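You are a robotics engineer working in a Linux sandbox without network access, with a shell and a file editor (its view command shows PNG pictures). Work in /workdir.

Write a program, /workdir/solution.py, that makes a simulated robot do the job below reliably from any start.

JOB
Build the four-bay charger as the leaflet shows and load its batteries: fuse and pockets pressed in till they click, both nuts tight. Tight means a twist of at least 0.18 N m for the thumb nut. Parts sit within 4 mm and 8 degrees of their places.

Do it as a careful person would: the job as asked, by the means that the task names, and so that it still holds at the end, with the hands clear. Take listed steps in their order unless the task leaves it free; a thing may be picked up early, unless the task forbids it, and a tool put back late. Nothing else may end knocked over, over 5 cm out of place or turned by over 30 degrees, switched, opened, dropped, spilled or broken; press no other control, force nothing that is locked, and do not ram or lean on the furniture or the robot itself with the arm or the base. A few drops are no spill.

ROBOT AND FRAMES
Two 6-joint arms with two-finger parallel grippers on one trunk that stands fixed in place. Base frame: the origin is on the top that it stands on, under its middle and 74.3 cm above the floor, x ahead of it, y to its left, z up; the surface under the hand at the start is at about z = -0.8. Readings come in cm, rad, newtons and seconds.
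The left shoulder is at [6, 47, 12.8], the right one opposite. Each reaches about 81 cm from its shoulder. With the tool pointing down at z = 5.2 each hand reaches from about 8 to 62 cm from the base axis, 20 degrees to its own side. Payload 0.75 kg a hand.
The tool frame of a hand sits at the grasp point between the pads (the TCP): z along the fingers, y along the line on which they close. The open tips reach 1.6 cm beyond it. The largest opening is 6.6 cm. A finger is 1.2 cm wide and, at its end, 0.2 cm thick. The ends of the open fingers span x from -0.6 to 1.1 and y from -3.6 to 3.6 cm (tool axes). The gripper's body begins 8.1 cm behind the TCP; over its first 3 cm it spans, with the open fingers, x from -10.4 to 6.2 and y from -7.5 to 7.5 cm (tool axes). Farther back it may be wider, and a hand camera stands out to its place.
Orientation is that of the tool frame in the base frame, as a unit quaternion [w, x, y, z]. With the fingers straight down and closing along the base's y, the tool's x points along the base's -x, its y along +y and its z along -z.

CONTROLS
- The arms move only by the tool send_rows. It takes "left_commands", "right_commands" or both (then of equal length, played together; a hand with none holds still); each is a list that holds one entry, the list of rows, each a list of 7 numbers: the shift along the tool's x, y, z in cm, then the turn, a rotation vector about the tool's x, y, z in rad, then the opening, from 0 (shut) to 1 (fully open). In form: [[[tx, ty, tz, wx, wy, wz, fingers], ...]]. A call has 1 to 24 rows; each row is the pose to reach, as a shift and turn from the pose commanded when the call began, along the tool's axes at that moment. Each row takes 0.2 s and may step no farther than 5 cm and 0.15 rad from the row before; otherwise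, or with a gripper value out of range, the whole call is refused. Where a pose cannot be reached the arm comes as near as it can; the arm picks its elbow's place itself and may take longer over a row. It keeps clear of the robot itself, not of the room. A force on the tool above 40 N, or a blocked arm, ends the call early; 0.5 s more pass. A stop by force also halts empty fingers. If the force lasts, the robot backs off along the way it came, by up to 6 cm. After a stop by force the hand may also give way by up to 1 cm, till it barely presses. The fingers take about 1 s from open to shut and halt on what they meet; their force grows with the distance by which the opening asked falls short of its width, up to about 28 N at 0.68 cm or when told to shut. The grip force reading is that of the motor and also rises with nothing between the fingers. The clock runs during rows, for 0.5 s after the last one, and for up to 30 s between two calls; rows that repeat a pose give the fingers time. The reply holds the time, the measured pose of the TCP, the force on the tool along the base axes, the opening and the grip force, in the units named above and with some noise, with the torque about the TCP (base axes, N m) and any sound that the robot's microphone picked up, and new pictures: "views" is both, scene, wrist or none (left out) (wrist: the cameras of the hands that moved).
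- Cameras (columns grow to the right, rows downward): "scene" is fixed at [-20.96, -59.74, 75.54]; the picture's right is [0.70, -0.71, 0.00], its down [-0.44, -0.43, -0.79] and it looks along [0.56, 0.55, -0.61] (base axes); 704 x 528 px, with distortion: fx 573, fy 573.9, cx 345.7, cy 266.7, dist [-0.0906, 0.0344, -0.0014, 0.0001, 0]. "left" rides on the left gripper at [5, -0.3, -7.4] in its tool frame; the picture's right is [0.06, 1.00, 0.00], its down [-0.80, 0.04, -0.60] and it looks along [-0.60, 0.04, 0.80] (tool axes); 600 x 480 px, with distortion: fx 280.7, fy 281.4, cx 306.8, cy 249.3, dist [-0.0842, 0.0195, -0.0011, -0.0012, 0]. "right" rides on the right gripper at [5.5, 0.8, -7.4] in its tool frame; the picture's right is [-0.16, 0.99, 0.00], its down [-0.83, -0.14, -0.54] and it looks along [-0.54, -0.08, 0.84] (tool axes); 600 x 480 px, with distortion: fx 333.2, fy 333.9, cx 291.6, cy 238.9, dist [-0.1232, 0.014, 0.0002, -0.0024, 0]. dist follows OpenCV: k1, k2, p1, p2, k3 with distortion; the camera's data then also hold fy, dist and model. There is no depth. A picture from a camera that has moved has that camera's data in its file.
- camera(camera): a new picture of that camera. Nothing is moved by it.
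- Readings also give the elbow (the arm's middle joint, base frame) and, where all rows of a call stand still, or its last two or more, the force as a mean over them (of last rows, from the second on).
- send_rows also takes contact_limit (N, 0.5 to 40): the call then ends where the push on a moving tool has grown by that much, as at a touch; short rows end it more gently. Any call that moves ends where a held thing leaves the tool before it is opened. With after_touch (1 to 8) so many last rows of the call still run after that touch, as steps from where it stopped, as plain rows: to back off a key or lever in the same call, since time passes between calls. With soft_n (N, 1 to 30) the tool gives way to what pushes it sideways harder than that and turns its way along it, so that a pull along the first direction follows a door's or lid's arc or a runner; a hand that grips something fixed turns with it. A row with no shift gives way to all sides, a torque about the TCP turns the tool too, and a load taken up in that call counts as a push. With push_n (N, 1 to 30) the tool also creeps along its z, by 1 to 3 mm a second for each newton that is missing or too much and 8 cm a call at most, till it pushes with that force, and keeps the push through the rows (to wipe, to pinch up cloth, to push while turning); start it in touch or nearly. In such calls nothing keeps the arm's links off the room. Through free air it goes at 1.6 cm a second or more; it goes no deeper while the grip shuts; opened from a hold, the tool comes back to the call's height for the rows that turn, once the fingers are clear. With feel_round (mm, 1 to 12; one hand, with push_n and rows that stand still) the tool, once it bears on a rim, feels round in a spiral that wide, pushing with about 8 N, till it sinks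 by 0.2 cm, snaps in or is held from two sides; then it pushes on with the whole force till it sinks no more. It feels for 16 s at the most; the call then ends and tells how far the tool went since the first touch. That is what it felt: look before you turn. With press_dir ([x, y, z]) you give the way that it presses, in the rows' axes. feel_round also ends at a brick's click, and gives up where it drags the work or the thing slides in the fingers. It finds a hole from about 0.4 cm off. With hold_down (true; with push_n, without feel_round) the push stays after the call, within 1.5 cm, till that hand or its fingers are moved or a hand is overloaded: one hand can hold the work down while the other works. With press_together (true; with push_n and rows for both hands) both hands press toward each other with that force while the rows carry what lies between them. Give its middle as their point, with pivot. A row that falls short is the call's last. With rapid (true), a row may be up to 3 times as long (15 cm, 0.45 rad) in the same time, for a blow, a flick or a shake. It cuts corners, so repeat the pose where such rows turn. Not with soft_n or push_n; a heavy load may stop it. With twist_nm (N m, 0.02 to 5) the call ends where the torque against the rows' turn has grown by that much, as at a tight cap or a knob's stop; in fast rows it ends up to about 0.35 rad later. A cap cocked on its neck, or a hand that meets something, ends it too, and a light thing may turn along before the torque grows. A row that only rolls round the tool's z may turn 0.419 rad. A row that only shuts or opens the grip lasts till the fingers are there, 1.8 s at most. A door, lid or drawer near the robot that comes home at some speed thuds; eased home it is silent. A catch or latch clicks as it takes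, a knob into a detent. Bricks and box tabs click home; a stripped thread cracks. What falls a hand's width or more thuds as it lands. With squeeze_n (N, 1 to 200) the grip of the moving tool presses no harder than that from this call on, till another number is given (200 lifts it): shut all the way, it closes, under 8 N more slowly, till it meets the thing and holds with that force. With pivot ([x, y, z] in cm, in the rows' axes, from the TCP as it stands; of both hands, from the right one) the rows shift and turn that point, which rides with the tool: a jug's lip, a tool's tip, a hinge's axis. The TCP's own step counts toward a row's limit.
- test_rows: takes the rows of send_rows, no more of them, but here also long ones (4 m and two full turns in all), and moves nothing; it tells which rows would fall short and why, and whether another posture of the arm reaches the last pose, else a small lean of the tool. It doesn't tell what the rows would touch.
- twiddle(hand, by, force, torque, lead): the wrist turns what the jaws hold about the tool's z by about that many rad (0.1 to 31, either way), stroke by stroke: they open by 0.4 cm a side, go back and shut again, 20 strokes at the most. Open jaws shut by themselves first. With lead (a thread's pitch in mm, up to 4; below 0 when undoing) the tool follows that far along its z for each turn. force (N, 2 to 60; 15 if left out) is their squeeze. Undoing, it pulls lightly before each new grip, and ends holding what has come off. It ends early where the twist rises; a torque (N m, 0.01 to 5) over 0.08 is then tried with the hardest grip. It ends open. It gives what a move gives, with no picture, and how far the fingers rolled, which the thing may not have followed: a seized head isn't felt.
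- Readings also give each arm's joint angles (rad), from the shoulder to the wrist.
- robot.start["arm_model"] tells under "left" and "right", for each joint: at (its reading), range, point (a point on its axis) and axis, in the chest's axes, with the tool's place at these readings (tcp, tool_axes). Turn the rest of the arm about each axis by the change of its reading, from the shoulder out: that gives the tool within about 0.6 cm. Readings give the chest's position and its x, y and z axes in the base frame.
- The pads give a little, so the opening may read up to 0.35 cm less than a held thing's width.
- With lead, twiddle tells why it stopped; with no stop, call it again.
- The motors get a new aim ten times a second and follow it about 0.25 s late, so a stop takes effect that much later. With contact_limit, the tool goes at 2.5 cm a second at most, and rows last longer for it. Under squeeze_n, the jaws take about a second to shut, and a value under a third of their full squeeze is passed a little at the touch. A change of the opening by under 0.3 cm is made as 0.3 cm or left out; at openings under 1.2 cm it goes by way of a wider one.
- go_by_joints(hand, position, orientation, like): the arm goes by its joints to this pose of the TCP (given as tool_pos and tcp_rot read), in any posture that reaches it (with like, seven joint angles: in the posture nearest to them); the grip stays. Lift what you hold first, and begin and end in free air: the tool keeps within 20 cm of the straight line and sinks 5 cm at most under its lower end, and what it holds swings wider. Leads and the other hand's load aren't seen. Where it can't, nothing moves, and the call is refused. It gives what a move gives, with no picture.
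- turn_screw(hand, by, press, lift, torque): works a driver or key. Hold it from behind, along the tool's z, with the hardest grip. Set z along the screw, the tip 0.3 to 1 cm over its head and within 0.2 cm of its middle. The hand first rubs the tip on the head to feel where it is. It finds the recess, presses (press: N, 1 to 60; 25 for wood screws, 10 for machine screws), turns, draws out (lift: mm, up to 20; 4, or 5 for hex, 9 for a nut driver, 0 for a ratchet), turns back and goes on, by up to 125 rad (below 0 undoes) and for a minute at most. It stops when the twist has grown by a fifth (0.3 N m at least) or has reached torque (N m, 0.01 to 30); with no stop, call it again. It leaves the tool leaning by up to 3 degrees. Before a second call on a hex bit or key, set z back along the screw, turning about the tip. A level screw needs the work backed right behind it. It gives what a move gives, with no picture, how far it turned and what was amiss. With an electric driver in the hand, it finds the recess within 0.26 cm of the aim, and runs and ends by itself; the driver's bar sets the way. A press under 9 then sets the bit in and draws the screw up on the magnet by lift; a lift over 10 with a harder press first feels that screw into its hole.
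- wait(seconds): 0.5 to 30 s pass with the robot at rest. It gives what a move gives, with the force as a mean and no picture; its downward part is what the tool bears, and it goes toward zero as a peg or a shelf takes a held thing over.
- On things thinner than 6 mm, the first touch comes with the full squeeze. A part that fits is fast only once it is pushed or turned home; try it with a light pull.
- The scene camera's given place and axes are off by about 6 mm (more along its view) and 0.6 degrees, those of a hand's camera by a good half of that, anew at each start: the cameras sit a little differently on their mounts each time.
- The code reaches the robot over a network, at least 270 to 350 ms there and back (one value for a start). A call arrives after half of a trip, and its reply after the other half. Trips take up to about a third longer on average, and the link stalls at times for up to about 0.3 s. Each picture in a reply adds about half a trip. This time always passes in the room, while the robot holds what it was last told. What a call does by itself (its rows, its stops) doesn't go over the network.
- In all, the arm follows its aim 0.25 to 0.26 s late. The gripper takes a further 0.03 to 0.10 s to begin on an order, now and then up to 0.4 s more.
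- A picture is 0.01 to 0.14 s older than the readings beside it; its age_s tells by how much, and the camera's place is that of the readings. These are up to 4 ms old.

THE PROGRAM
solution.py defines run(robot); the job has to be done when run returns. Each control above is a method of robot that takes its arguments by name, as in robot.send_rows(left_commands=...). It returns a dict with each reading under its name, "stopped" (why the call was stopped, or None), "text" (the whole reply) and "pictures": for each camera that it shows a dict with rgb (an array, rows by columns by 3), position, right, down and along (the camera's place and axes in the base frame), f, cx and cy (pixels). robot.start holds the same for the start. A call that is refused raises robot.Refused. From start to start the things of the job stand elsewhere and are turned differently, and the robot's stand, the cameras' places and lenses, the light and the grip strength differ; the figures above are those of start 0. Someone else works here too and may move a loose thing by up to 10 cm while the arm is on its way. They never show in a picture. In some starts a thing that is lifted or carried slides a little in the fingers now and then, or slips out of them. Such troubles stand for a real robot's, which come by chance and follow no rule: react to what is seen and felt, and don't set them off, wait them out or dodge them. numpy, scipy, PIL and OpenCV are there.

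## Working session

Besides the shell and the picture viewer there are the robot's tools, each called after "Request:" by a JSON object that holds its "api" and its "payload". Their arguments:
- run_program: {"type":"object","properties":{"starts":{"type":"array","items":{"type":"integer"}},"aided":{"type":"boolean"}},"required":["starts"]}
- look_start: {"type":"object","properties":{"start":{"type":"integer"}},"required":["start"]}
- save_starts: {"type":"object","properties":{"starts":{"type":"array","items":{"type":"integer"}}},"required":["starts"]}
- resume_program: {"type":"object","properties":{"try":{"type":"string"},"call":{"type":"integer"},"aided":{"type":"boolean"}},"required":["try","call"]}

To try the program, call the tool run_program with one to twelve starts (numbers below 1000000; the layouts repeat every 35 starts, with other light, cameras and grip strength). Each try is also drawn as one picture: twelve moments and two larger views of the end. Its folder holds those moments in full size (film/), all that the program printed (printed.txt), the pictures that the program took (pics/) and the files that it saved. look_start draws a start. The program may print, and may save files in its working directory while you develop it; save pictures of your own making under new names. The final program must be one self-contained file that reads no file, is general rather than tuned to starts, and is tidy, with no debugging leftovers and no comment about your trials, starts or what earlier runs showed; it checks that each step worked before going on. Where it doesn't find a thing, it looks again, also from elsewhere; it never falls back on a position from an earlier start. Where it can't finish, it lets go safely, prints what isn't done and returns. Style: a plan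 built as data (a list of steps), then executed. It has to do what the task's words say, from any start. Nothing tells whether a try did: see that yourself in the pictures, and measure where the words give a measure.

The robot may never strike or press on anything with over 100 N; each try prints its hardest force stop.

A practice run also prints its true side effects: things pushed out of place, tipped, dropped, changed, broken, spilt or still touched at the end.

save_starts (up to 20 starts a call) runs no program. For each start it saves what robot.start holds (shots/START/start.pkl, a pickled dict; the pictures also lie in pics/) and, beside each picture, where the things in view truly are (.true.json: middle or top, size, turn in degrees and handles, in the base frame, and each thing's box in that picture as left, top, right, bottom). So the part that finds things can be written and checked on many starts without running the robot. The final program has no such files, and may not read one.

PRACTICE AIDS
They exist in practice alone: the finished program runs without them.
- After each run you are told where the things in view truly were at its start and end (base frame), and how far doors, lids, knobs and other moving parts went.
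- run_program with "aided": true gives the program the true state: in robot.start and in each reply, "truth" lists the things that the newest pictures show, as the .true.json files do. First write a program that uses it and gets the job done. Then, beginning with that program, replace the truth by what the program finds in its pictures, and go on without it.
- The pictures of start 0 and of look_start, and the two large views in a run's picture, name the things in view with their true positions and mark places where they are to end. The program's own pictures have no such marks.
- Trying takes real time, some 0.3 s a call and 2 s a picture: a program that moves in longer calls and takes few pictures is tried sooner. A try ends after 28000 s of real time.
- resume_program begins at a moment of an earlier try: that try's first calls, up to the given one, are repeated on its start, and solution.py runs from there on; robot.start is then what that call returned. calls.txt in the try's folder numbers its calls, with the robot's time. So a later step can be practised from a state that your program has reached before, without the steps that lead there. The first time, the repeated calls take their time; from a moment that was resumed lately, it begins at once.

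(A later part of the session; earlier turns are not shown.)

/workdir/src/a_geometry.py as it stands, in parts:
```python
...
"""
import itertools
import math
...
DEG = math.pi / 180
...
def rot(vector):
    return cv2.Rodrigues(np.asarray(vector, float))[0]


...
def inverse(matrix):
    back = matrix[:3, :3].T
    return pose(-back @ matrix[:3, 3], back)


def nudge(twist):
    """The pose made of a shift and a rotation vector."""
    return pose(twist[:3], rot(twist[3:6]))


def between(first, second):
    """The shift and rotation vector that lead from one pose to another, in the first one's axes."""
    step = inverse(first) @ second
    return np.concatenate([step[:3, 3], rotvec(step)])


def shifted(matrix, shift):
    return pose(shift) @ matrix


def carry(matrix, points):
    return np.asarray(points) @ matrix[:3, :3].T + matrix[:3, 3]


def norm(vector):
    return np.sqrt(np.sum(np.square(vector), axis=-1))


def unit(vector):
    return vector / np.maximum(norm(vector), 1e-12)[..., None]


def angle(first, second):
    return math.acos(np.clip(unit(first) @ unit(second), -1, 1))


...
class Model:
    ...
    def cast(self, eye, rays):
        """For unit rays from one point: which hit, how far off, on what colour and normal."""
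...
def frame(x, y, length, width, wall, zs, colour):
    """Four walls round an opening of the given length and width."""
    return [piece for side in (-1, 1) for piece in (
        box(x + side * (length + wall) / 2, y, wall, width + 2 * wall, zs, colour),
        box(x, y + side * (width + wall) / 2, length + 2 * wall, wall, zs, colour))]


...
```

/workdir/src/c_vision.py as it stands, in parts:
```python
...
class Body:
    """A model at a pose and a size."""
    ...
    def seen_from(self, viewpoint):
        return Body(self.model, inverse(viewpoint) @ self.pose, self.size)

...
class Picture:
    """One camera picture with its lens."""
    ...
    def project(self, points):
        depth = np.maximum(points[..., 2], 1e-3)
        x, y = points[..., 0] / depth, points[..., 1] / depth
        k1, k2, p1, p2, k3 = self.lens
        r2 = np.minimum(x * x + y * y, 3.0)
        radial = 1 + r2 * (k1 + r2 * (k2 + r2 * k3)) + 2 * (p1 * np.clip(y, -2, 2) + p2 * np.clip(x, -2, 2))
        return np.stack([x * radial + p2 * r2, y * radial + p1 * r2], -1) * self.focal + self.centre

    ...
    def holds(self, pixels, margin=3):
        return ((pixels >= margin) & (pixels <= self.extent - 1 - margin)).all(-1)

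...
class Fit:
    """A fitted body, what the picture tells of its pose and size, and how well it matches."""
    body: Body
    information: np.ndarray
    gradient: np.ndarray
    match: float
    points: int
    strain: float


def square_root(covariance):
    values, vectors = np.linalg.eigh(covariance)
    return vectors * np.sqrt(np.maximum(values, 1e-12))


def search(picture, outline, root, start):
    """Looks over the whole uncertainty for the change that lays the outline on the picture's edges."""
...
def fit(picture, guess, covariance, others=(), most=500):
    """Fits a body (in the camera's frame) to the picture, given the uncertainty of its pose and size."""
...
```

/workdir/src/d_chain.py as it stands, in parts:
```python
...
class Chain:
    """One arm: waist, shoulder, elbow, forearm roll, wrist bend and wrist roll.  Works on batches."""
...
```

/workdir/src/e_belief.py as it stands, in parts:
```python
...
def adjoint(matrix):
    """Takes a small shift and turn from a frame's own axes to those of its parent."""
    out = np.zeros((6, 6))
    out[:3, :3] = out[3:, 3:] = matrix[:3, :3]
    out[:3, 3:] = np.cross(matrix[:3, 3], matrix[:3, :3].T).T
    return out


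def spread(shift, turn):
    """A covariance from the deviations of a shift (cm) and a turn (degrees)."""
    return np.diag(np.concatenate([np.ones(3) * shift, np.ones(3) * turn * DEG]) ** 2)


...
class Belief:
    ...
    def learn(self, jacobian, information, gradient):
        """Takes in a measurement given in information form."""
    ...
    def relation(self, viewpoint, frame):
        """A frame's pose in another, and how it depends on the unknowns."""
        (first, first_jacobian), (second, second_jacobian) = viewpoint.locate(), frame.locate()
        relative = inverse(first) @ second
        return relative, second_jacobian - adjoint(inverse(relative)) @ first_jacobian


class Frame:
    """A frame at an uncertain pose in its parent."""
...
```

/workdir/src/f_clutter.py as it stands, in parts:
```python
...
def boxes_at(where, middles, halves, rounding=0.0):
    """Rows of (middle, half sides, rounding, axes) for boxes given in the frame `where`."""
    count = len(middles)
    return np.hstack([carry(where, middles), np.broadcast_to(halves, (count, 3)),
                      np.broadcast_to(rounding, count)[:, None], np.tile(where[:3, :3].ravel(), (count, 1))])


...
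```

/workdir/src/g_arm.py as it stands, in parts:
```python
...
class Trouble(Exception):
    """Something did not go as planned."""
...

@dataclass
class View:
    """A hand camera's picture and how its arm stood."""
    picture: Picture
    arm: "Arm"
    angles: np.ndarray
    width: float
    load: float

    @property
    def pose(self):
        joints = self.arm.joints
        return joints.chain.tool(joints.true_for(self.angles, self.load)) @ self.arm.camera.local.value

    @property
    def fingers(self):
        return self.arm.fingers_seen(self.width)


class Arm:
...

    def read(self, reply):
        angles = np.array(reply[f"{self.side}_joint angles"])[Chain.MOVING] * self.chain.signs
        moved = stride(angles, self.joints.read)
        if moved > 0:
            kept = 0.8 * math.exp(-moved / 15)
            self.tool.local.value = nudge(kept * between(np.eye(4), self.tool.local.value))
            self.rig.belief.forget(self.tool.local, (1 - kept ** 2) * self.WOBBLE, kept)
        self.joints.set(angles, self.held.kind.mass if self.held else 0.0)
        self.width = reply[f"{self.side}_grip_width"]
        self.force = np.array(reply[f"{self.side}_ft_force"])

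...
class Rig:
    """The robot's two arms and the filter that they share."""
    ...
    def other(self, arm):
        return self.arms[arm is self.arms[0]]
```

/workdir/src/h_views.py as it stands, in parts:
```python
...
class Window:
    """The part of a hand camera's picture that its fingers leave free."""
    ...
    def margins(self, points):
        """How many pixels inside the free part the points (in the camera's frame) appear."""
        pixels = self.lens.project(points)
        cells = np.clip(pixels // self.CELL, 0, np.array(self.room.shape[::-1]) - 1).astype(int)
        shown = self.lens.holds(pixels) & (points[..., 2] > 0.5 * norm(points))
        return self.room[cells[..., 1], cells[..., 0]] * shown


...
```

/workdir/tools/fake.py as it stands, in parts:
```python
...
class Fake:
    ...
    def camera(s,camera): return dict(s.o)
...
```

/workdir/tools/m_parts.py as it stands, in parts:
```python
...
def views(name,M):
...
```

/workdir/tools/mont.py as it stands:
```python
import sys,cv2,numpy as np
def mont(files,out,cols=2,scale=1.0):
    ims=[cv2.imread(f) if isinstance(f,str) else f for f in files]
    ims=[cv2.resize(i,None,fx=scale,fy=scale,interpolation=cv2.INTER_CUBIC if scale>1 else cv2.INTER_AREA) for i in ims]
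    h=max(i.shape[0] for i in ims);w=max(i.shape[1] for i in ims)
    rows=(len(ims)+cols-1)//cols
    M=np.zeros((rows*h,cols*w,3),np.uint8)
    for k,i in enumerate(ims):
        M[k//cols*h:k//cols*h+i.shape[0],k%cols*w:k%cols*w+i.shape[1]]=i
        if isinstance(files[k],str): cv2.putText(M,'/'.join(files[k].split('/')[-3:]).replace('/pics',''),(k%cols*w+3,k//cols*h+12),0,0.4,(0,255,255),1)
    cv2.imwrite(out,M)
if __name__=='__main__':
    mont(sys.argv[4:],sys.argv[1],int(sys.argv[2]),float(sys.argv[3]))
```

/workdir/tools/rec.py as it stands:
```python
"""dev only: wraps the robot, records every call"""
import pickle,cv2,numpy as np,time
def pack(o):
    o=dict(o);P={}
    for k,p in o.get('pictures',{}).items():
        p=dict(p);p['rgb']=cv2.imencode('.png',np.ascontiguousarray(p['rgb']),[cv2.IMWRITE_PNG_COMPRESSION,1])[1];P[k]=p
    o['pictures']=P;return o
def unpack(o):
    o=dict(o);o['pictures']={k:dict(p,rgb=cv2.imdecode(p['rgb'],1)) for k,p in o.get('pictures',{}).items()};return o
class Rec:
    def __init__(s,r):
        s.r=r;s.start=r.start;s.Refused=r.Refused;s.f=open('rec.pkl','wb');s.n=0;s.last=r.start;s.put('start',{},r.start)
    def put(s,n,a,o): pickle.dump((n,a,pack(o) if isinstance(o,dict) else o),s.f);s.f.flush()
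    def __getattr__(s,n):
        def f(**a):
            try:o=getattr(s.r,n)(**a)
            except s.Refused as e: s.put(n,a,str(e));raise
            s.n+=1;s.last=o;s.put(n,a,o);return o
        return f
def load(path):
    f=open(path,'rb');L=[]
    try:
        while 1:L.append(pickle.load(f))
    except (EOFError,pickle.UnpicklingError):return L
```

```bash
cd /workdir && cat > src/i_detect.py <<'EOF'
# --------------------------------------------------------------------------
# Finding things in a set of views
# --------------------------------------------------------------------------

BENCH = np.array([[-6.0, -60.0], [72.0, 70.0]])    # corners of the area that the arms can work in


def tones(colours):
    """Lightness and two hues of colours given as multiples of the table's."""
    red, green, blue = np.moveaxis(colours, -1, 0)
    light = (red + green + blue) / 3
    return np.stack([1.6 * (light - 1) / (light + 1), 2 * (red - green) / (light + 0.3),
                     (red + green - 2 * blue) / (light + 0.3)], -1).astype(np.float32)


def table_colour(view):
    """The commonest colour where the view shows the bench."""
    rays = view.window.rays[view.window.room > 0]
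    eye, down = view.pose[:3, 3], rays @ view.pose[:3, :3].T
    spots = eye[:2] + down[:, :2] * eye[2] / np.maximum(-down[:, 2:], 1e-3)
    inside = ((spots > (8, -55)) & (spots < (55, 55))).all(1)
    colours = view.picture.colours(view.picture.project(rays[inside] if inside.sum() > 200 else rays))
    light = colours.mean(1)
    return np.median(colours[light >= 0.6 * np.percentile(light, 85)], axis=0) + 1


def view_tones(view, pixels):
    if view.white is None:
        view.white = table_colour(view)
    return tones(view.picture.colours(pixels) / view.white)


def top_view(views, corners, height, cell):
    """The views laid over each other on a level plane: what lies at that height comes out sharp."""
    xs, ys = (np.arange(low, high, cell, dtype=np.float32) for low, high in np.transpose(corners))
    points = np.stack([*np.meshgrid(xs, ys), np.full((len(ys), len(xs)), height, np.float32)], -1)
    total, weights = np.zeros(points.shape, np.float32), np.full(points.shape[:2], 1e-4, np.float32)
    for view in views:
        seen = carry(inverse(view.pose).astype(np.float32), points)
        far = norm(seen)
        steep = (view.pose[2, 3] - height) / far
        near = (steep > 0.55) & (seen[..., 2] > 0.55 * far)
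        weight = np.minimum(view.window.margins(seen[near]) / 20, 1) ** 2 * (25 * steep[near] / far[near]) ** 2
        total[near] += weight[:, None] * view_tones(view, view.picture.project(seen[near]))
        weights[near] += weight
    return points, total / weights[..., None]


class Rest:
    """One way in which a kind of thing can lie on a level floor, with its look from above."""

    def __init__(self, kind, turn=(0, 0, 0), floor=0.0, focus=None, cell=0.25):
        self.kind, self.cell = kind, cell
        corners = kind.model.corners @ rot(turn).T
        low, high = corners.min(0), corners.max(0)
        self.pose = pose([*-(low + high)[:2] / 2, floor - low[2]], rot(turn))
        self.half = (high - low)[:2] / 2
        self.focus = floor + (high[2] - low[2] if focus is None else focus)
        upright = abs(self.pose[2, 2]) > 0.9
        period = 2 * math.pi / (len(kind.twins) if upright else 1)
        count = 1 if upright and kind.round else int(period * max(norm(self.half) / cell / 2.5, 4))
        self.yaws = np.arange(count) * period / count

    @functools.cached_property
    def pattern(self):
        """What `top_view` shows of the thing (three layers), and where that counts (the fourth)."""
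        reach = int((norm(self.half) + 1) / self.cell)
        steps = (np.arange(4 * reach + 2) / 2 - reach - 0.25) * self.cell
        points = np.stack([*np.meshgrid(steps, steps), np.full((len(steps),) * 2, self.focus)], -1)
        layers = []
        for bearing in np.arange(8) * math.pi / 4:
            eye = rot(Z * bearing) @ (35, 0, 60)
            colours = cast([Body(self.kind.model, shifted(self.pose, -eye))], unit(points - eye).reshape(-1, 3))[1]
            layers.append(tones(colours / TABLE).reshape(points.shape))
        counts = (np.abs(points[..., :2]) < self.half + 0.8).all(-1)
        return cv2.resize(np.dstack([np.mean(layers, 0), counts]), None, fx=0.5, fy=0.5, interpolation=cv2.INTER_AREA)

    def candidates(self, views, corners, floor, size, count):
        """The poses at which the views look most like the thing, with their likeness."""
        points, picture = top_view(views, corners, floor + self.focus * size, self.cell * size)
        light, power = picture[..., 0].copy(), (picture ** 2).sum(2)
        side, scores = len(self.pattern), []
        for yaw in self.yaws:
            spun = cv2.warpAffine(self.pattern, cv2.getRotationMatrix2D((side // 2,) * 2, -yaw / DEG, 1), (side, side))
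            wanted, weight = spun[..., :3], spun[..., 3] / spun[..., 3].sum()
            wanted[..., 0] -= (wanted[..., 0] * weight).sum()
            common = sum(cv2.filter2D(picture[..., k], -1, wanted[..., k] * weight) for k in range(3))
            found = cv2.filter2D(power, -1, weight) - cv2.filter2D(light, -1, weight) ** 2
            own = ((wanted ** 2).sum(2) * weight).sum()
            scores.append(common / np.sqrt(own * (np.abs(found) + 0.1 * own)))
        best, yaws = np.max(scores, 0), self.yaws[np.argmax(scores, 0)]
        peaks = np.argwhere(best == ndimage.maximum_filter(best, 7))
        peaks = peaks[np.argsort(-best[tuple(peaks.T)])[:count]]
        local = pose(self.pose[:3, 3] * size, self.pose[:3, :3])
        return [(float(best[i, j]), pose([*points[i, j, :2], floor], rot(Z * yaws[i, j])) @ local) for i, j in peaks]


QUARTER = math.pi / 2
USUAL_RESTS = {
    CHASSIS: Rest(CHASSIS, focus=1.1, cell=0.4), COVER: Rest(COVER, focus=COVER_TOP, cell=0.5),
    PACK_RACK: Rest(PACK_RACK, focus=RACK_FLOOR, cell=0.4), CARD_RACK: Rest(CARD_RACK, focus=RACK_FLOOR, cell=0.4),
    PACK: Rest(PACK, floor=RACK_FLOOR, focus=6.7), CARD: Rest(CARD, floor=RACK_FLOOR, focus=3.6),
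    SUPPLY: Rest(SUPPLY, cell=0.2), POCKET: Rest(POCKET, QUARTER * X, focus=1.5), FAN: Rest(FAN, focus=3.0),
    CAPACITOR: Rest(CAPACITOR), FUSE: Rest(FUSE, QUARTER * Y), NUT: Rest(NUT, cell=0.2), HOLDER: Rest(HOLDER, focus=1.0),
}


EOF
python - <<'EOF'
s=open('/workdir/src/g_arm.py').read()
s=s.replace('''    load: float

    @property
    def pose(self):''','''    load: float
    white: np.ndarray = None

    @functools.cached_property
    def window(self):
        return Window(self.arm, self.fingers)

    @property
    def pose(self):''')
open('/workdir/src/g_arm.py','w').write(s)
s=open('/workdir/src/a_geometry.py').read()
s=s.replace("import itertools","import functools\nimport itertools")
open('/workdir/src/a_geometry.py','w').write(s)
EOF
cat > tools/sv.py <<'EOF'
from dev import *
import rec
class Still:
    def __init__(s,st):s.start=st
def survey(n):
    L=rec.load(sorted(glob.glob(f'/workdir/runs/0[01][019]_start{n}/rec.pkl'))[0])
    rig=Rig(Still(rec.unpack(L[0][2])));V=[];T={}
    for name,a,o in L:
        if not isinstance(o,dict):continue
        for t in o.get('truth',[]):T[tuple(t['centre'])]=t
        if name=='camera' and a['camera']!='scene':
            arm=rig.arms[a['camera']=='right'];V.append(View(Picture(rec.unpack(o)['pictures'][arm.side]),arm,arm.joints.read,arm.width,0.))
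        elif 'left_joint angles' in o:
            for arm in rig.arms:arm.read(o)
    return rig,V,list(T.values())
if __name__=='__main__':
  for n in map(int,sys.argv[1:]):
    rig,V,T=survey(n);c=[t for t in T if t['name']=='charger chassis'][0];t0=time.time()
    out=[]
    for v in V[:14]+V[19:33]:
        s,P=USUAL_RESTS[CHASSIS].candidates([v],BENCH,-.6,1.,1)[0]
        out.append((s,norm(P[:2,3]-c['centre'][:2]),(math.atan2(P[1,0],P[0,0])/DEG-c['yaw']+180)%360-180,v.arm.side[0]))
    out.sort(reverse=True);print(n,'%.1fs'%(time.time()-t0),' '.join('%s%.2f/%.0f/%.0f'%(o[3],*o[:3]) for o in out[:14]))
EOF
OMP_NUM_THREADS=1 python tools/sv.py 0 1 2 3 4 5 6 7 8 9 10 11
```

```text
0 37.4s r0.75/0/-3 l0.69/3/2 l0.68/2/2 r0.68/3/-3 l0.60/4/2 l0.60/2/2 l0.58/2/2 l0.57/1/2 l0.56/1/2 l0.54/4/2 l0.51/3/2 l0.49/1/2 l0.45/3/2 l0.45/65/-43
1 36.5s l0.78/2/3 r0.77/1/-1 r0.73/2/-1 l0.70/2/-1 r0.67/1/-1 l0.62/1/-1 r0.62/1/-1 l0.60/1/-1 l0.60/2/-1 r0.57/4/-1 l0.52/2/-1 r0.47/2/-1 l0.46/1/-1 l0.43/3/-1
2 36.0s l0.66/1/1 l0.64/1/1 r0.58/1/-4 r0.56/4/-8 l0.56/1/1 l0.51/0/1 r0.46/3/-4 r0.44/4/-4 l0.43/1/1 r0.40/51/169 r0.40/2/-4 r0.39/4/-8 r0.38/4/-4 r0.37/53/-8
3 36.0s l0.77/4/0 l0.75/2/0 r0.74/1/0 l0.71/2/0 r0.71/0/0 l0.69/2/0 r0.68/1/0 l0.63/2/0 r0.60/2/0 l0.60/1/0 r0.58/2/0 l0.57/2/0 r0.49/1/0 r0.39/1/5
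4 36.0s l0.80/0/0 l0.76/0/0 l0.73/1/0 l0.70/2/0 r0.69/0/0 r0.66/2/5 r0.64/2/0 r0.63/3/0 r0.62/1/0 r0.61/3/0 l0.58/0/0 r0.51/5/0 r0.45/7/5 r0.45/21/-164
5 35.4s l0.83/2/2 r0.80/2/2 r0.79/2/2 l0.76/1/2 r0.73/3/2 r0.71/2/2 r0.64/2/2 l0.63/4/-3 r0.60/3/2 l0.59/2/2 r0.56/1/2 r0.51/1/2 r0.48/2/2 l0.41/6/2
6 34.0s l0.76/2/-2 l0.75/2/-2 l0.72/0/-2 l0.71/1/-2 r0.70/1/-6 l0.70/1/-2 l0.68/0/-2 l0.63/2/-2 l0.57/1/-2 l0.51/0/-2 l0.50/1/3 l0.44/3/-2 r0.41/64/110 l0.40/28/38
7 32.4s l0.78/3/-0 l0.78/1/-5 l0.74/4/-0 l0.73/3/-0 l0.61/3/-5 l0.61/3/-0 l0.55/1/-5 l0.54/3/-0 r0.53/4/-5 r0.49/3/-0 r0.46/4/-0 r0.45/3/-5 l0.44/3/-5 r0.38/47/-169
8 32.3s l0.73/1/-6 r0.64/1/3 r0.62/1/3 r0.56/1/8 r0.50/3/3 l0.47/3/-6 l0.45/3/-1 r0.43/1/3 r0.43/3/3 r0.42/2/3 l0.42/52/34 l0.42/51/65 r0.40/6/8 r0.39/27/8
9 32.0s r0.76/1/4 r0.67/2/4 r0.66/0/4 r0.51/3/4 r0.51/1/-1 r0.49/1/4 l0.47/2/-1 l0.46/2/-1 r0.45/1/-1 l0.43/3/-1 r0.42/3/4 l0.42/1/-1 r0.40/47/128 r0.39/45/22
10 32.9s l0.83/1/1 r0.80/3/1 l0.76/1/1 l0.73/2/1 r0.73/4/1 l0.69/1/1 l0.67/2/1 r0.55/2/1 r0.50/2/1 r0.47/4/-4 r0.46/2/-4 r0.44/2/1 l0.44/1/1 r0.42/4/1
11 32.7s l0.77/1/0 l0.71/2/0 l0.68/3/0 l0.65/0/0 l0.64/2/0 l0.64/2/0 r0.63/1/0 r0.58/1/0 r0.57/1/4 r0.54/2/4 r0.51/0/0 r0.51/1/0 r0.49/1/4 r0.44/2/4
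```

```bash
cd /workdir && python - <<'EOF'
s=open('/workdir/src/i_detect.py').read()
s=s.replace('''    return points, total / weights[..., None]
''','''    shown = (ndimage.find_objects((weights > 1e-3).astype(int)) or [np.s_[:1, :1]])[0]
    return points[shown], total[shown] / weights[shown][..., None]
''')
s=s.replace('''for k in range(3))
            found''','''for k in layers)
            found''')
s=s.replace('''        side, scores = len(self.pattern), []
''','''        side, scores = len(self.pattern), []
        layers = [k for k in range(3) if np.ptp(self.pattern[..., k]) > 0.1]
''')
s=s.replace("Rest(CHASSIS, focus=1.1, cell=0.4)","Rest(CHASSIS, focus=1.1, cell=0.5)")
s+='''def nearby(body, bodies):
    """Those of the bodies (all in a camera's frame) that overlap the first one in the picture."""
    def extent(one):
        return math.asin(min(one.radius / norm(one.middle), 1)) + 2 * (one.radius > norm(one.middle))
    return [other for other in bodies if angle(body.middle, other.middle) < extent(body) + extent(other)]


def colour_match(view, body, others):
    """How well (0 to 1) the picture has the body's colours, and what share of the body it shows."""
    pixels = view.picture.project(body.points(body.model.corners))
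    pixels = np.stack(np.meshgrid(*np.linspace(pixels.min(0), pixels.max(0), 30).T), -1).reshape(-1, 2)
    rays = view.picture.rays(pixels)
    far, colours, _, owner = cast([body], rays)
    shown = (owner == 0) & view.picture.holds(pixels) & (cast(others, rays)[0] > far)
    if not shown.any():
        return 0.0, 0.0
    wanted, found = tones(colours[shown] / TABLE), view_tones(view, pixels[shown])
    hue = norm(wanted[:, 1:])
    misses = ((wanted - found)[:, 0] / 0.45) ** 2 + (norm((wanted - found)[:, 1:]) / (0.12 + 0.45 * hue)) ** 2
    return float(np.average(np.exp(-0.5 * misses), weights=0.2 + hue)), shown.sum() / (owner == 0).sum()


@dataclass
class Find:
    """A pose at which a kind of thing may lie, and how well its edges and colours agree with the views."""
    kind: Kind
    pose: np.ndarray
    likeness: float
    edges: float = 0.0
    colours: float = 0.0
    witnesses: int = 0


def examine(find, views, bodies, size, doubt=spread((0.4, 0.4, 0.06), (0.5, 0.5, 7))):
    """Fits a find to the few views that show it best."""
    model, ranked = find.kind.model, []
    for view in views:
        body = Body(model, find.pose, size).seen_from(view.pose)
        if view.window.margins(body.middle) > 0:
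            others = view.fingers + nearby(body, [other.seen_from(view.pose) for other in bodies])
            share = colour_match(view, body, others)[1]
            if share > 0.35:
                ranked.append((share / norm(body.middle), view, others))
    ranked = sorted(ranked, key=lambda entry: -entry[0])[:4]
    slack = spread(0.07, 0.15)
    for _, view, others in ranked:
        guess = Body(model, find.pose, size).seen_from(view.pose)
        result = fit(view.picture, guess, np.pad(doubt + slack, (0, 1)), others, 200)
        if result.match > 0.35:
            information, gradient = result.told(guess, np.pad(slack, (0, 1)))
            doubt = np.linalg.inv(np.linalg.inv(doubt) + information[:6, :6])
            find.pose = find.pose @ nudge(doubt @ gradient[:6])
            doubt *= 2
    marks = []
    for _, view, others in ranked:
        result = fit(view.picture, Body(model, find.pose, size).seen_from(view.pose), np.pad(slack / 3, (0, 1)), others, 200)
        marks.append((result.match, colour_match(view, result.body, others)[0]))
    find.witnesses, (find.edges, find.colours) = len(marks), np.mean(marks or [(0, 0)], 0)
    return find


'''
s=s.replace("def examine(find, views, bodies, size, doubt=spread((0.4, 0.4, 0.06), (0.5, 0.5, 7))):","def examine(find, views, bodies, size):")
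s=s.replace("    slack = spread(0.07, 0.15)\n","""    level = adjoint(pose(turn=find.pose[:3, :3].T))
    doubt = level @ spread((0.3, 0.3, 0.06), (0.5, 0.5, min(25 / model.radius, 8))) @ level.T
    slack = spread(0.07, 0.15)
""")
open('/workdir/src/i_detect.py','w').write(s)
s=open('/workdir/src/c_vision.py').read()
s=s.replace('''    strain: float

''','''    strain: float

    def told(self, guess, slack):
        """Information and gradient at the guess, if the fit itself may be off by `slack`."""
        change = np.append(between(guess.pose, self.body.pose), self.body.size - guess.size)
        weaken = np.linalg.inv(np.eye(7) + self.information @ slack)
        return weaken @ self.information, weaken @ (self.gradient + self.information @ change)

''')
open('/workdir/src/c_vision.py','w').write(s)
s=open('/workdir/src/g_arm.py').read()
s=s.replace('''    def read(self, reply):
        angles = np.array(reply[f"{self.side}_joint angles"])[Chain.MOVING] * self.chain.signs
        moved =''','''    def stand(self, angles, load):
        moved =''')
s=s.replace('''        self.joints.set(angles, self.held.kind.mass if self.held else 0.0)
''','''        self.joints.set(angles, load)

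    def read(self, reply):
        self.stand(np.array(reply[f"{self.side}_joint angles"])[Chain.MOVING] * self.chain.signs,
                   self.held.kind.mass if self.held else 0.0)
''')
open('/workdir/src/g_arm.py','w').write(s)
EOF
cat > src/j_world.py <<'EOF'
# --------------------------------------------------------------------------
# The things on the bench
# --------------------------------------------------------------------------

class Thing:
    def __init__(self, kind, belief):
        self.kind, self.belief, self.found = kind, belief, False
        self.frame = Frame(belief, belief.table, np.eye(4), np.zeros((6, 6)))

    @property
    def pose(self):
        return self.frame.pose

    @property
    def body(self):
        return Body(self.kind.model, self.pose, self.belief.size)

    @property
    def boxes(self):
        return boxes_at(self.pose, self.kind.middles * self.belief.size, self.kind.halves * self.belief.size)


class World:
    KIT = {CHASSIS: 1, COVER: 1, PACK: 4, PACK_RACK: 1, CARD: 4, CARD_RACK: 1, SUPPLY: 1, POCKET: 4, FAN: 1,
           CAPACITOR: 1, FUSE: 1, NUT: 2, HOLDER: 1}

    def __init__(self, rig):
        self.rig, self.belief = rig, rig.belief
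        self.things = [Thing(kind, self.belief) for kind, count in self.KIT.items() for _ in range(count)]
        self.chassis, self.cover = self.things[:2]

    @property
    def floor(self):
        return self.belief.table.pose[2, 3]

    def bodies(self, *but):
        return [thing.body for thing in self.things if thing.found and thing not in but]

    def sight(self, view, thing, least=0.5, fewest=25):
        """Fits a thing to a view; the filter learns from the fit if it is good.  Returns the fit or None."""
        belief, arm = self.belief, view.arm
        relative, jacobian = belief.relation(arm.camera, thing.frame)
        jacobian = np.vstack([jacobian, np.eye(1, Belief.ROOM)])
        guess, radius = Body(thing.kind.model, relative, belief.size), thing.kind.model.radius
        others = view.fingers + nearby(guess, [body.seen_from(arm.camera.pose) for body in self.bodies(thing)])
        slack = np.diag([0.012] * 3 + [0.012 / radius] * 3 + [0.025 / radius]) ** 2
        result = fit(view.picture, guess, 2 * jacobian @ belief.covariance @ jacobian.T + slack, others)
        if result.match < least or result.points < fewest:
            return None
        belief.learn(jacobian, *result.told(guess, slack))
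        return result

    def calibrate(self, views):
        """Learns the errors of the arms from those of the views that show the chassis."""
        stands = [(arm.joints.read, arm.joints.load) for arm in self.rig.arms]
        corners = self.chassis.body.points(CHASSIS.middles)
        shares = [np.mean(view.window.margins(carry(inverse(view.pose), corners)) > 0) for view in views]
        waiting, used = [views[k] for k in np.argsort(shares)[::-1] if shares[k] > 0.4], []
        for view in waiting * 2:
            view.arm.stand(view.angles, view.load)
            if view not in used and self.sight(view, self.chassis, 0.58, 150):
                used.append(view)
        for arm, stand in zip(self.rig.arms, stands):
            arm.stand(*stand)
        return used

    def spot_chassis(self, views):
        """Finds the chassis before the arms are calibrated, in one view at a time."""
        middle = np.array([[28.0, y, 0.0] for y in (-10, 0, 10, 20)])
        for view in sorted(views, key=lambda one: -one.window.margins(carry(inverse(one.pose), middle)).sum()):
            for likeness, where in USUAL_RESTS[CHASSIS].candidates([view], BENCH, self.floor, self.belief.size, 1):
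                guess = Body(CHASSIS.model, where, self.belief.size).seen_from(view.pose)
                if likeness > 0.45 and fit(view.picture, guess, np.pad(spread(1.2, 3), (0, 1)), view.fingers).match > 0.6:
                    self.chassis.frame.put(self.belief.table, where, spread((2, 2, 0), (0, 0, 4)))
                    self.chassis.found = True
                    return
        raise Trouble("the chassis is not to be seen")


EOF
sed -i 's/^@dataclass\nclass View/XX/' src/g_arm.py && python - <<'EOF'
s=open('/workdir/src/g_arm.py').read()
s=s.replace("@dataclass\nclass View","@dataclass(eq=False)\nclass View")
open('/workdir/src/g_arm.py','w').write(s)
EOF
cat > tools/t_cal.py <<'EOF'
from sv import *
def calibrated(n,fresh=False):
    rig,V,T=survey(n);W=World(rig);B=rig.belief;f=f'/workdir/tmp/B{n}.pkl'
    if os.path.exists(f) and not fresh:
        vals,C=pickle.load(open(f,'rb'));k=B.unknowns[len(vals)-1].index.stop;B.covariance[:k,:k]=C[:k,:k]
        for u,v in zip(B.unknowns,vals):u.value=v
        W.chassis.found=True;return W,V,T
    t0=time.time();W.spot_chassis(V[:14]+V[19:33]);t1=time.time();C0=B.covariance.copy()
    U=W.calibrate(V);n1=len(U);B.covariance=C0*.3;U=W.calibrate(V)
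    c=[t for t in T if t['name']=='charger chassis'][0]
    print(n,'%.0f+%.0fs'%(t1-t0,time.time()-t1),n1,[sum(v.arm is a for v in U) for a in rig.arms],'size %.3f %.3f'%(B.size,sum(c['size'][:2])/36),W.chassis.pose[:3,3]-[*c['centre'][:2],c['foot_top_z'][0]],*[np.r_[a.joints.offset.value/DEG,between(a.mount,a.camera.local.value)[:3]].round(1) for a in rig.arms])
    pickle.dump(([u.value for u in B.unknowns[:11]],B.covariance),open(f,'wb'));return W,V,T
if __name__=='__main__':
    for n in map(int,sys.argv[1:]):calibrated(n,True)
EOF
export OMP_NUM_THREADS=1; (python tools/t_cal.py 0 1 2 3 4 5 > tmp/o1 2>&1 &  python tools/t_cal.py 6 7 8 9 10 11 > tmp/o2 2>&1; wait); cat tmp/o1 tmp/o2
```

```text
0 1+2s 25 [16, 9] size 1.015 1.014 [0.09 0.22 0.19] [-1.3  0.5 -0.7  3.9  0.2 -0.2  0.2 -0.1 -0.1] [-0.   0.1 -1.5  0.2 -0.3 -2.3  0.2 -0.3 -0.5]
1 0+2s 28 [15, 13] size 1.049 1.053 [-0.48 -0.16  0.41] [ 0.9 -0.4 -0.1 -2.9  1.3  1.3  0.3  0.1  0.8] [-0.1 -0.6  0.6 -0.5  1.3 -2.   0.  -0.1 -0.3]
2 1+2s 25 [11, 14] size 0.945 0.944 [-0.25 -0.05  0.09] [ 0.3  0.1 -1.1 -0.5  1.4 -0.5 -0.   0.   0.1] [ 1.2  0.5 -0.3 -3.   0.3 -3.4 -0.1 -0.3 -0.4]
3 0+2s 26 [14, 12] size 1.076 1.078 [0.43 0.04 0.19] [-1.1  0.2 -0.9  3.  -0.8 -0.1 -0.3 -0.   0.6] [-0.5 -0.1 -1.4  0.8  0.3  0.5 -0.1 -0.3  0.1]
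4 0+2s 26 [11, 16] size 0.987 0.989 [0.03 0.21 0.45] [ 0.7 -0.3 -0.7 -1.   1.3  1.5  0.6  0.3 -0.1] [-1.   0.   0.7  3.5 -0.7  0.4  0.3 -0.4  0.5]
5 0+2s 26 [11, 14] size 0.971 0.972 [-0.54 -0.32  0.34] [ 1.3 -0.2  0.2 -4.7  1.   4.   0.4  0.   1. ] [ 0.1  0.1  0.3 -1.6  1.8  1.1  0.4 -0.1 -0.5]
6 0+1s 18 [16, 1] size 0.987 0.989 [-0.45  0.16  0.41] [-0.2 -0.1 -0.3  1.   2.  -0.5 -0.   0.2  0.4] [ 0.8  1.2 -0.7 -3.   1.4 -5.1  0.4 -0.  -0.7]
7 0+2s 25 [16, 12] size 0.942 0.942 [ 0.78 -0.08  0.03] [-0.4  0.4 -0.9  1.1 -2.3 -2.4  0.3  0.1  0.4] [ 0.3  0.8 -0.9 -1.6 -1.8 -2.6 -0.3 -0.5  0. ]
8 0+2s 25 [10, 14] size 0.953 0.958 [0.08 0.1  0.46] [ 1.7 -0.6  0.1 -4.4  0.5 -1.8  0.3  0.1 -0.3] [-0.6 -0.4 -1.   2.7 -0.   1.4 -0.  -0.  -0.4]
9 0+2s 22 [11, 12] size 0.948 0.953 [-0.08 -0.01  0.53] [ 0.7 -1.3  0.2 -2.6 -0.5  0.4 -0.   0.3 -0.8] [-0.7 -0.8 -0.   2.1  0.5  1.3 -0.1 -0.2  0.3]
10 0+2s 26 [11, 15] size 1.051 1.050 [ 0.02 -0.22  0.12] [-0.7  0.7 -1.7  1.4 -0.2 -0.9  0.1  0.2 -0.7] [ 1.1  0.7 -1.1 -3.9  0.5  0.2  0.2 -0.6  0.3]
11 0+2s 28 [14, 14] size 0.943 0.947 [-0.09  0.02  0.46] [ 0.7 -0.4 -0.4 -2.2 -0.3 -1.4  0.1  0.  -0.1] [-0.5 -0.3  1.   1.5  0.3  0.2  0.1  0.2 -0.5]
```

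```bash
cd /workdir && wc -l src/*.py tools/*.py && ls runs tmp
```

```text
   205 src/a_geometry.py
   150 src/b_models.py
   252 src/c_vision.py
    84 src/d_chain.py
   142 src/e_belief.py
    63 src/f_clutter.py
   257 src/g_arm.py
    76 src/h_views.py
   172 src/i_detect.py
    79 src/j_world.py
    43 tools/calib.py
    52 tools/dev.py
    67 tools/ex.py
    21 tools/fake.py
     8 tools/kin_data.py
    36 tools/kin_fit.py
    39 tools/m_chassis.py
    25 tools/m_crop.py
    33 tools/m_finger.py
    23 tools/m_ortho.py
    75 tools/m_parts.py
    27 tools/m_rack.py
    13 tools/mont.py
    24 tools/rec.py
    23 tools/sv.py
    14 tools/t_cal.py
  2003 total
runs:
002_start1
004_start7
005_start10
005_start2
005_start4
005_start5
006_start11
006_start3
006_start5
006_start9
007_start2
007_start4
007_start7
008_start2
008_start4
009_start0
009_start1
009_start2
009_start3
010_start10
010_start11
010_start4
010_start5
010_start6
010_start7
010_start8
010_start9

tmp:
B0.pkl
B1.pkl
B10.pkl
B11.pkl
B2.pkl
B3.pkl
B4.pkl
B5.pkl
B6.pkl
B7.pkl
B8.pkl
B9.pkl
a.png
b.png
c.png
cal.pkl
chP.pkl
chv.pkl
kin.pkl
o1
o2
q.py
rec.pkl
```

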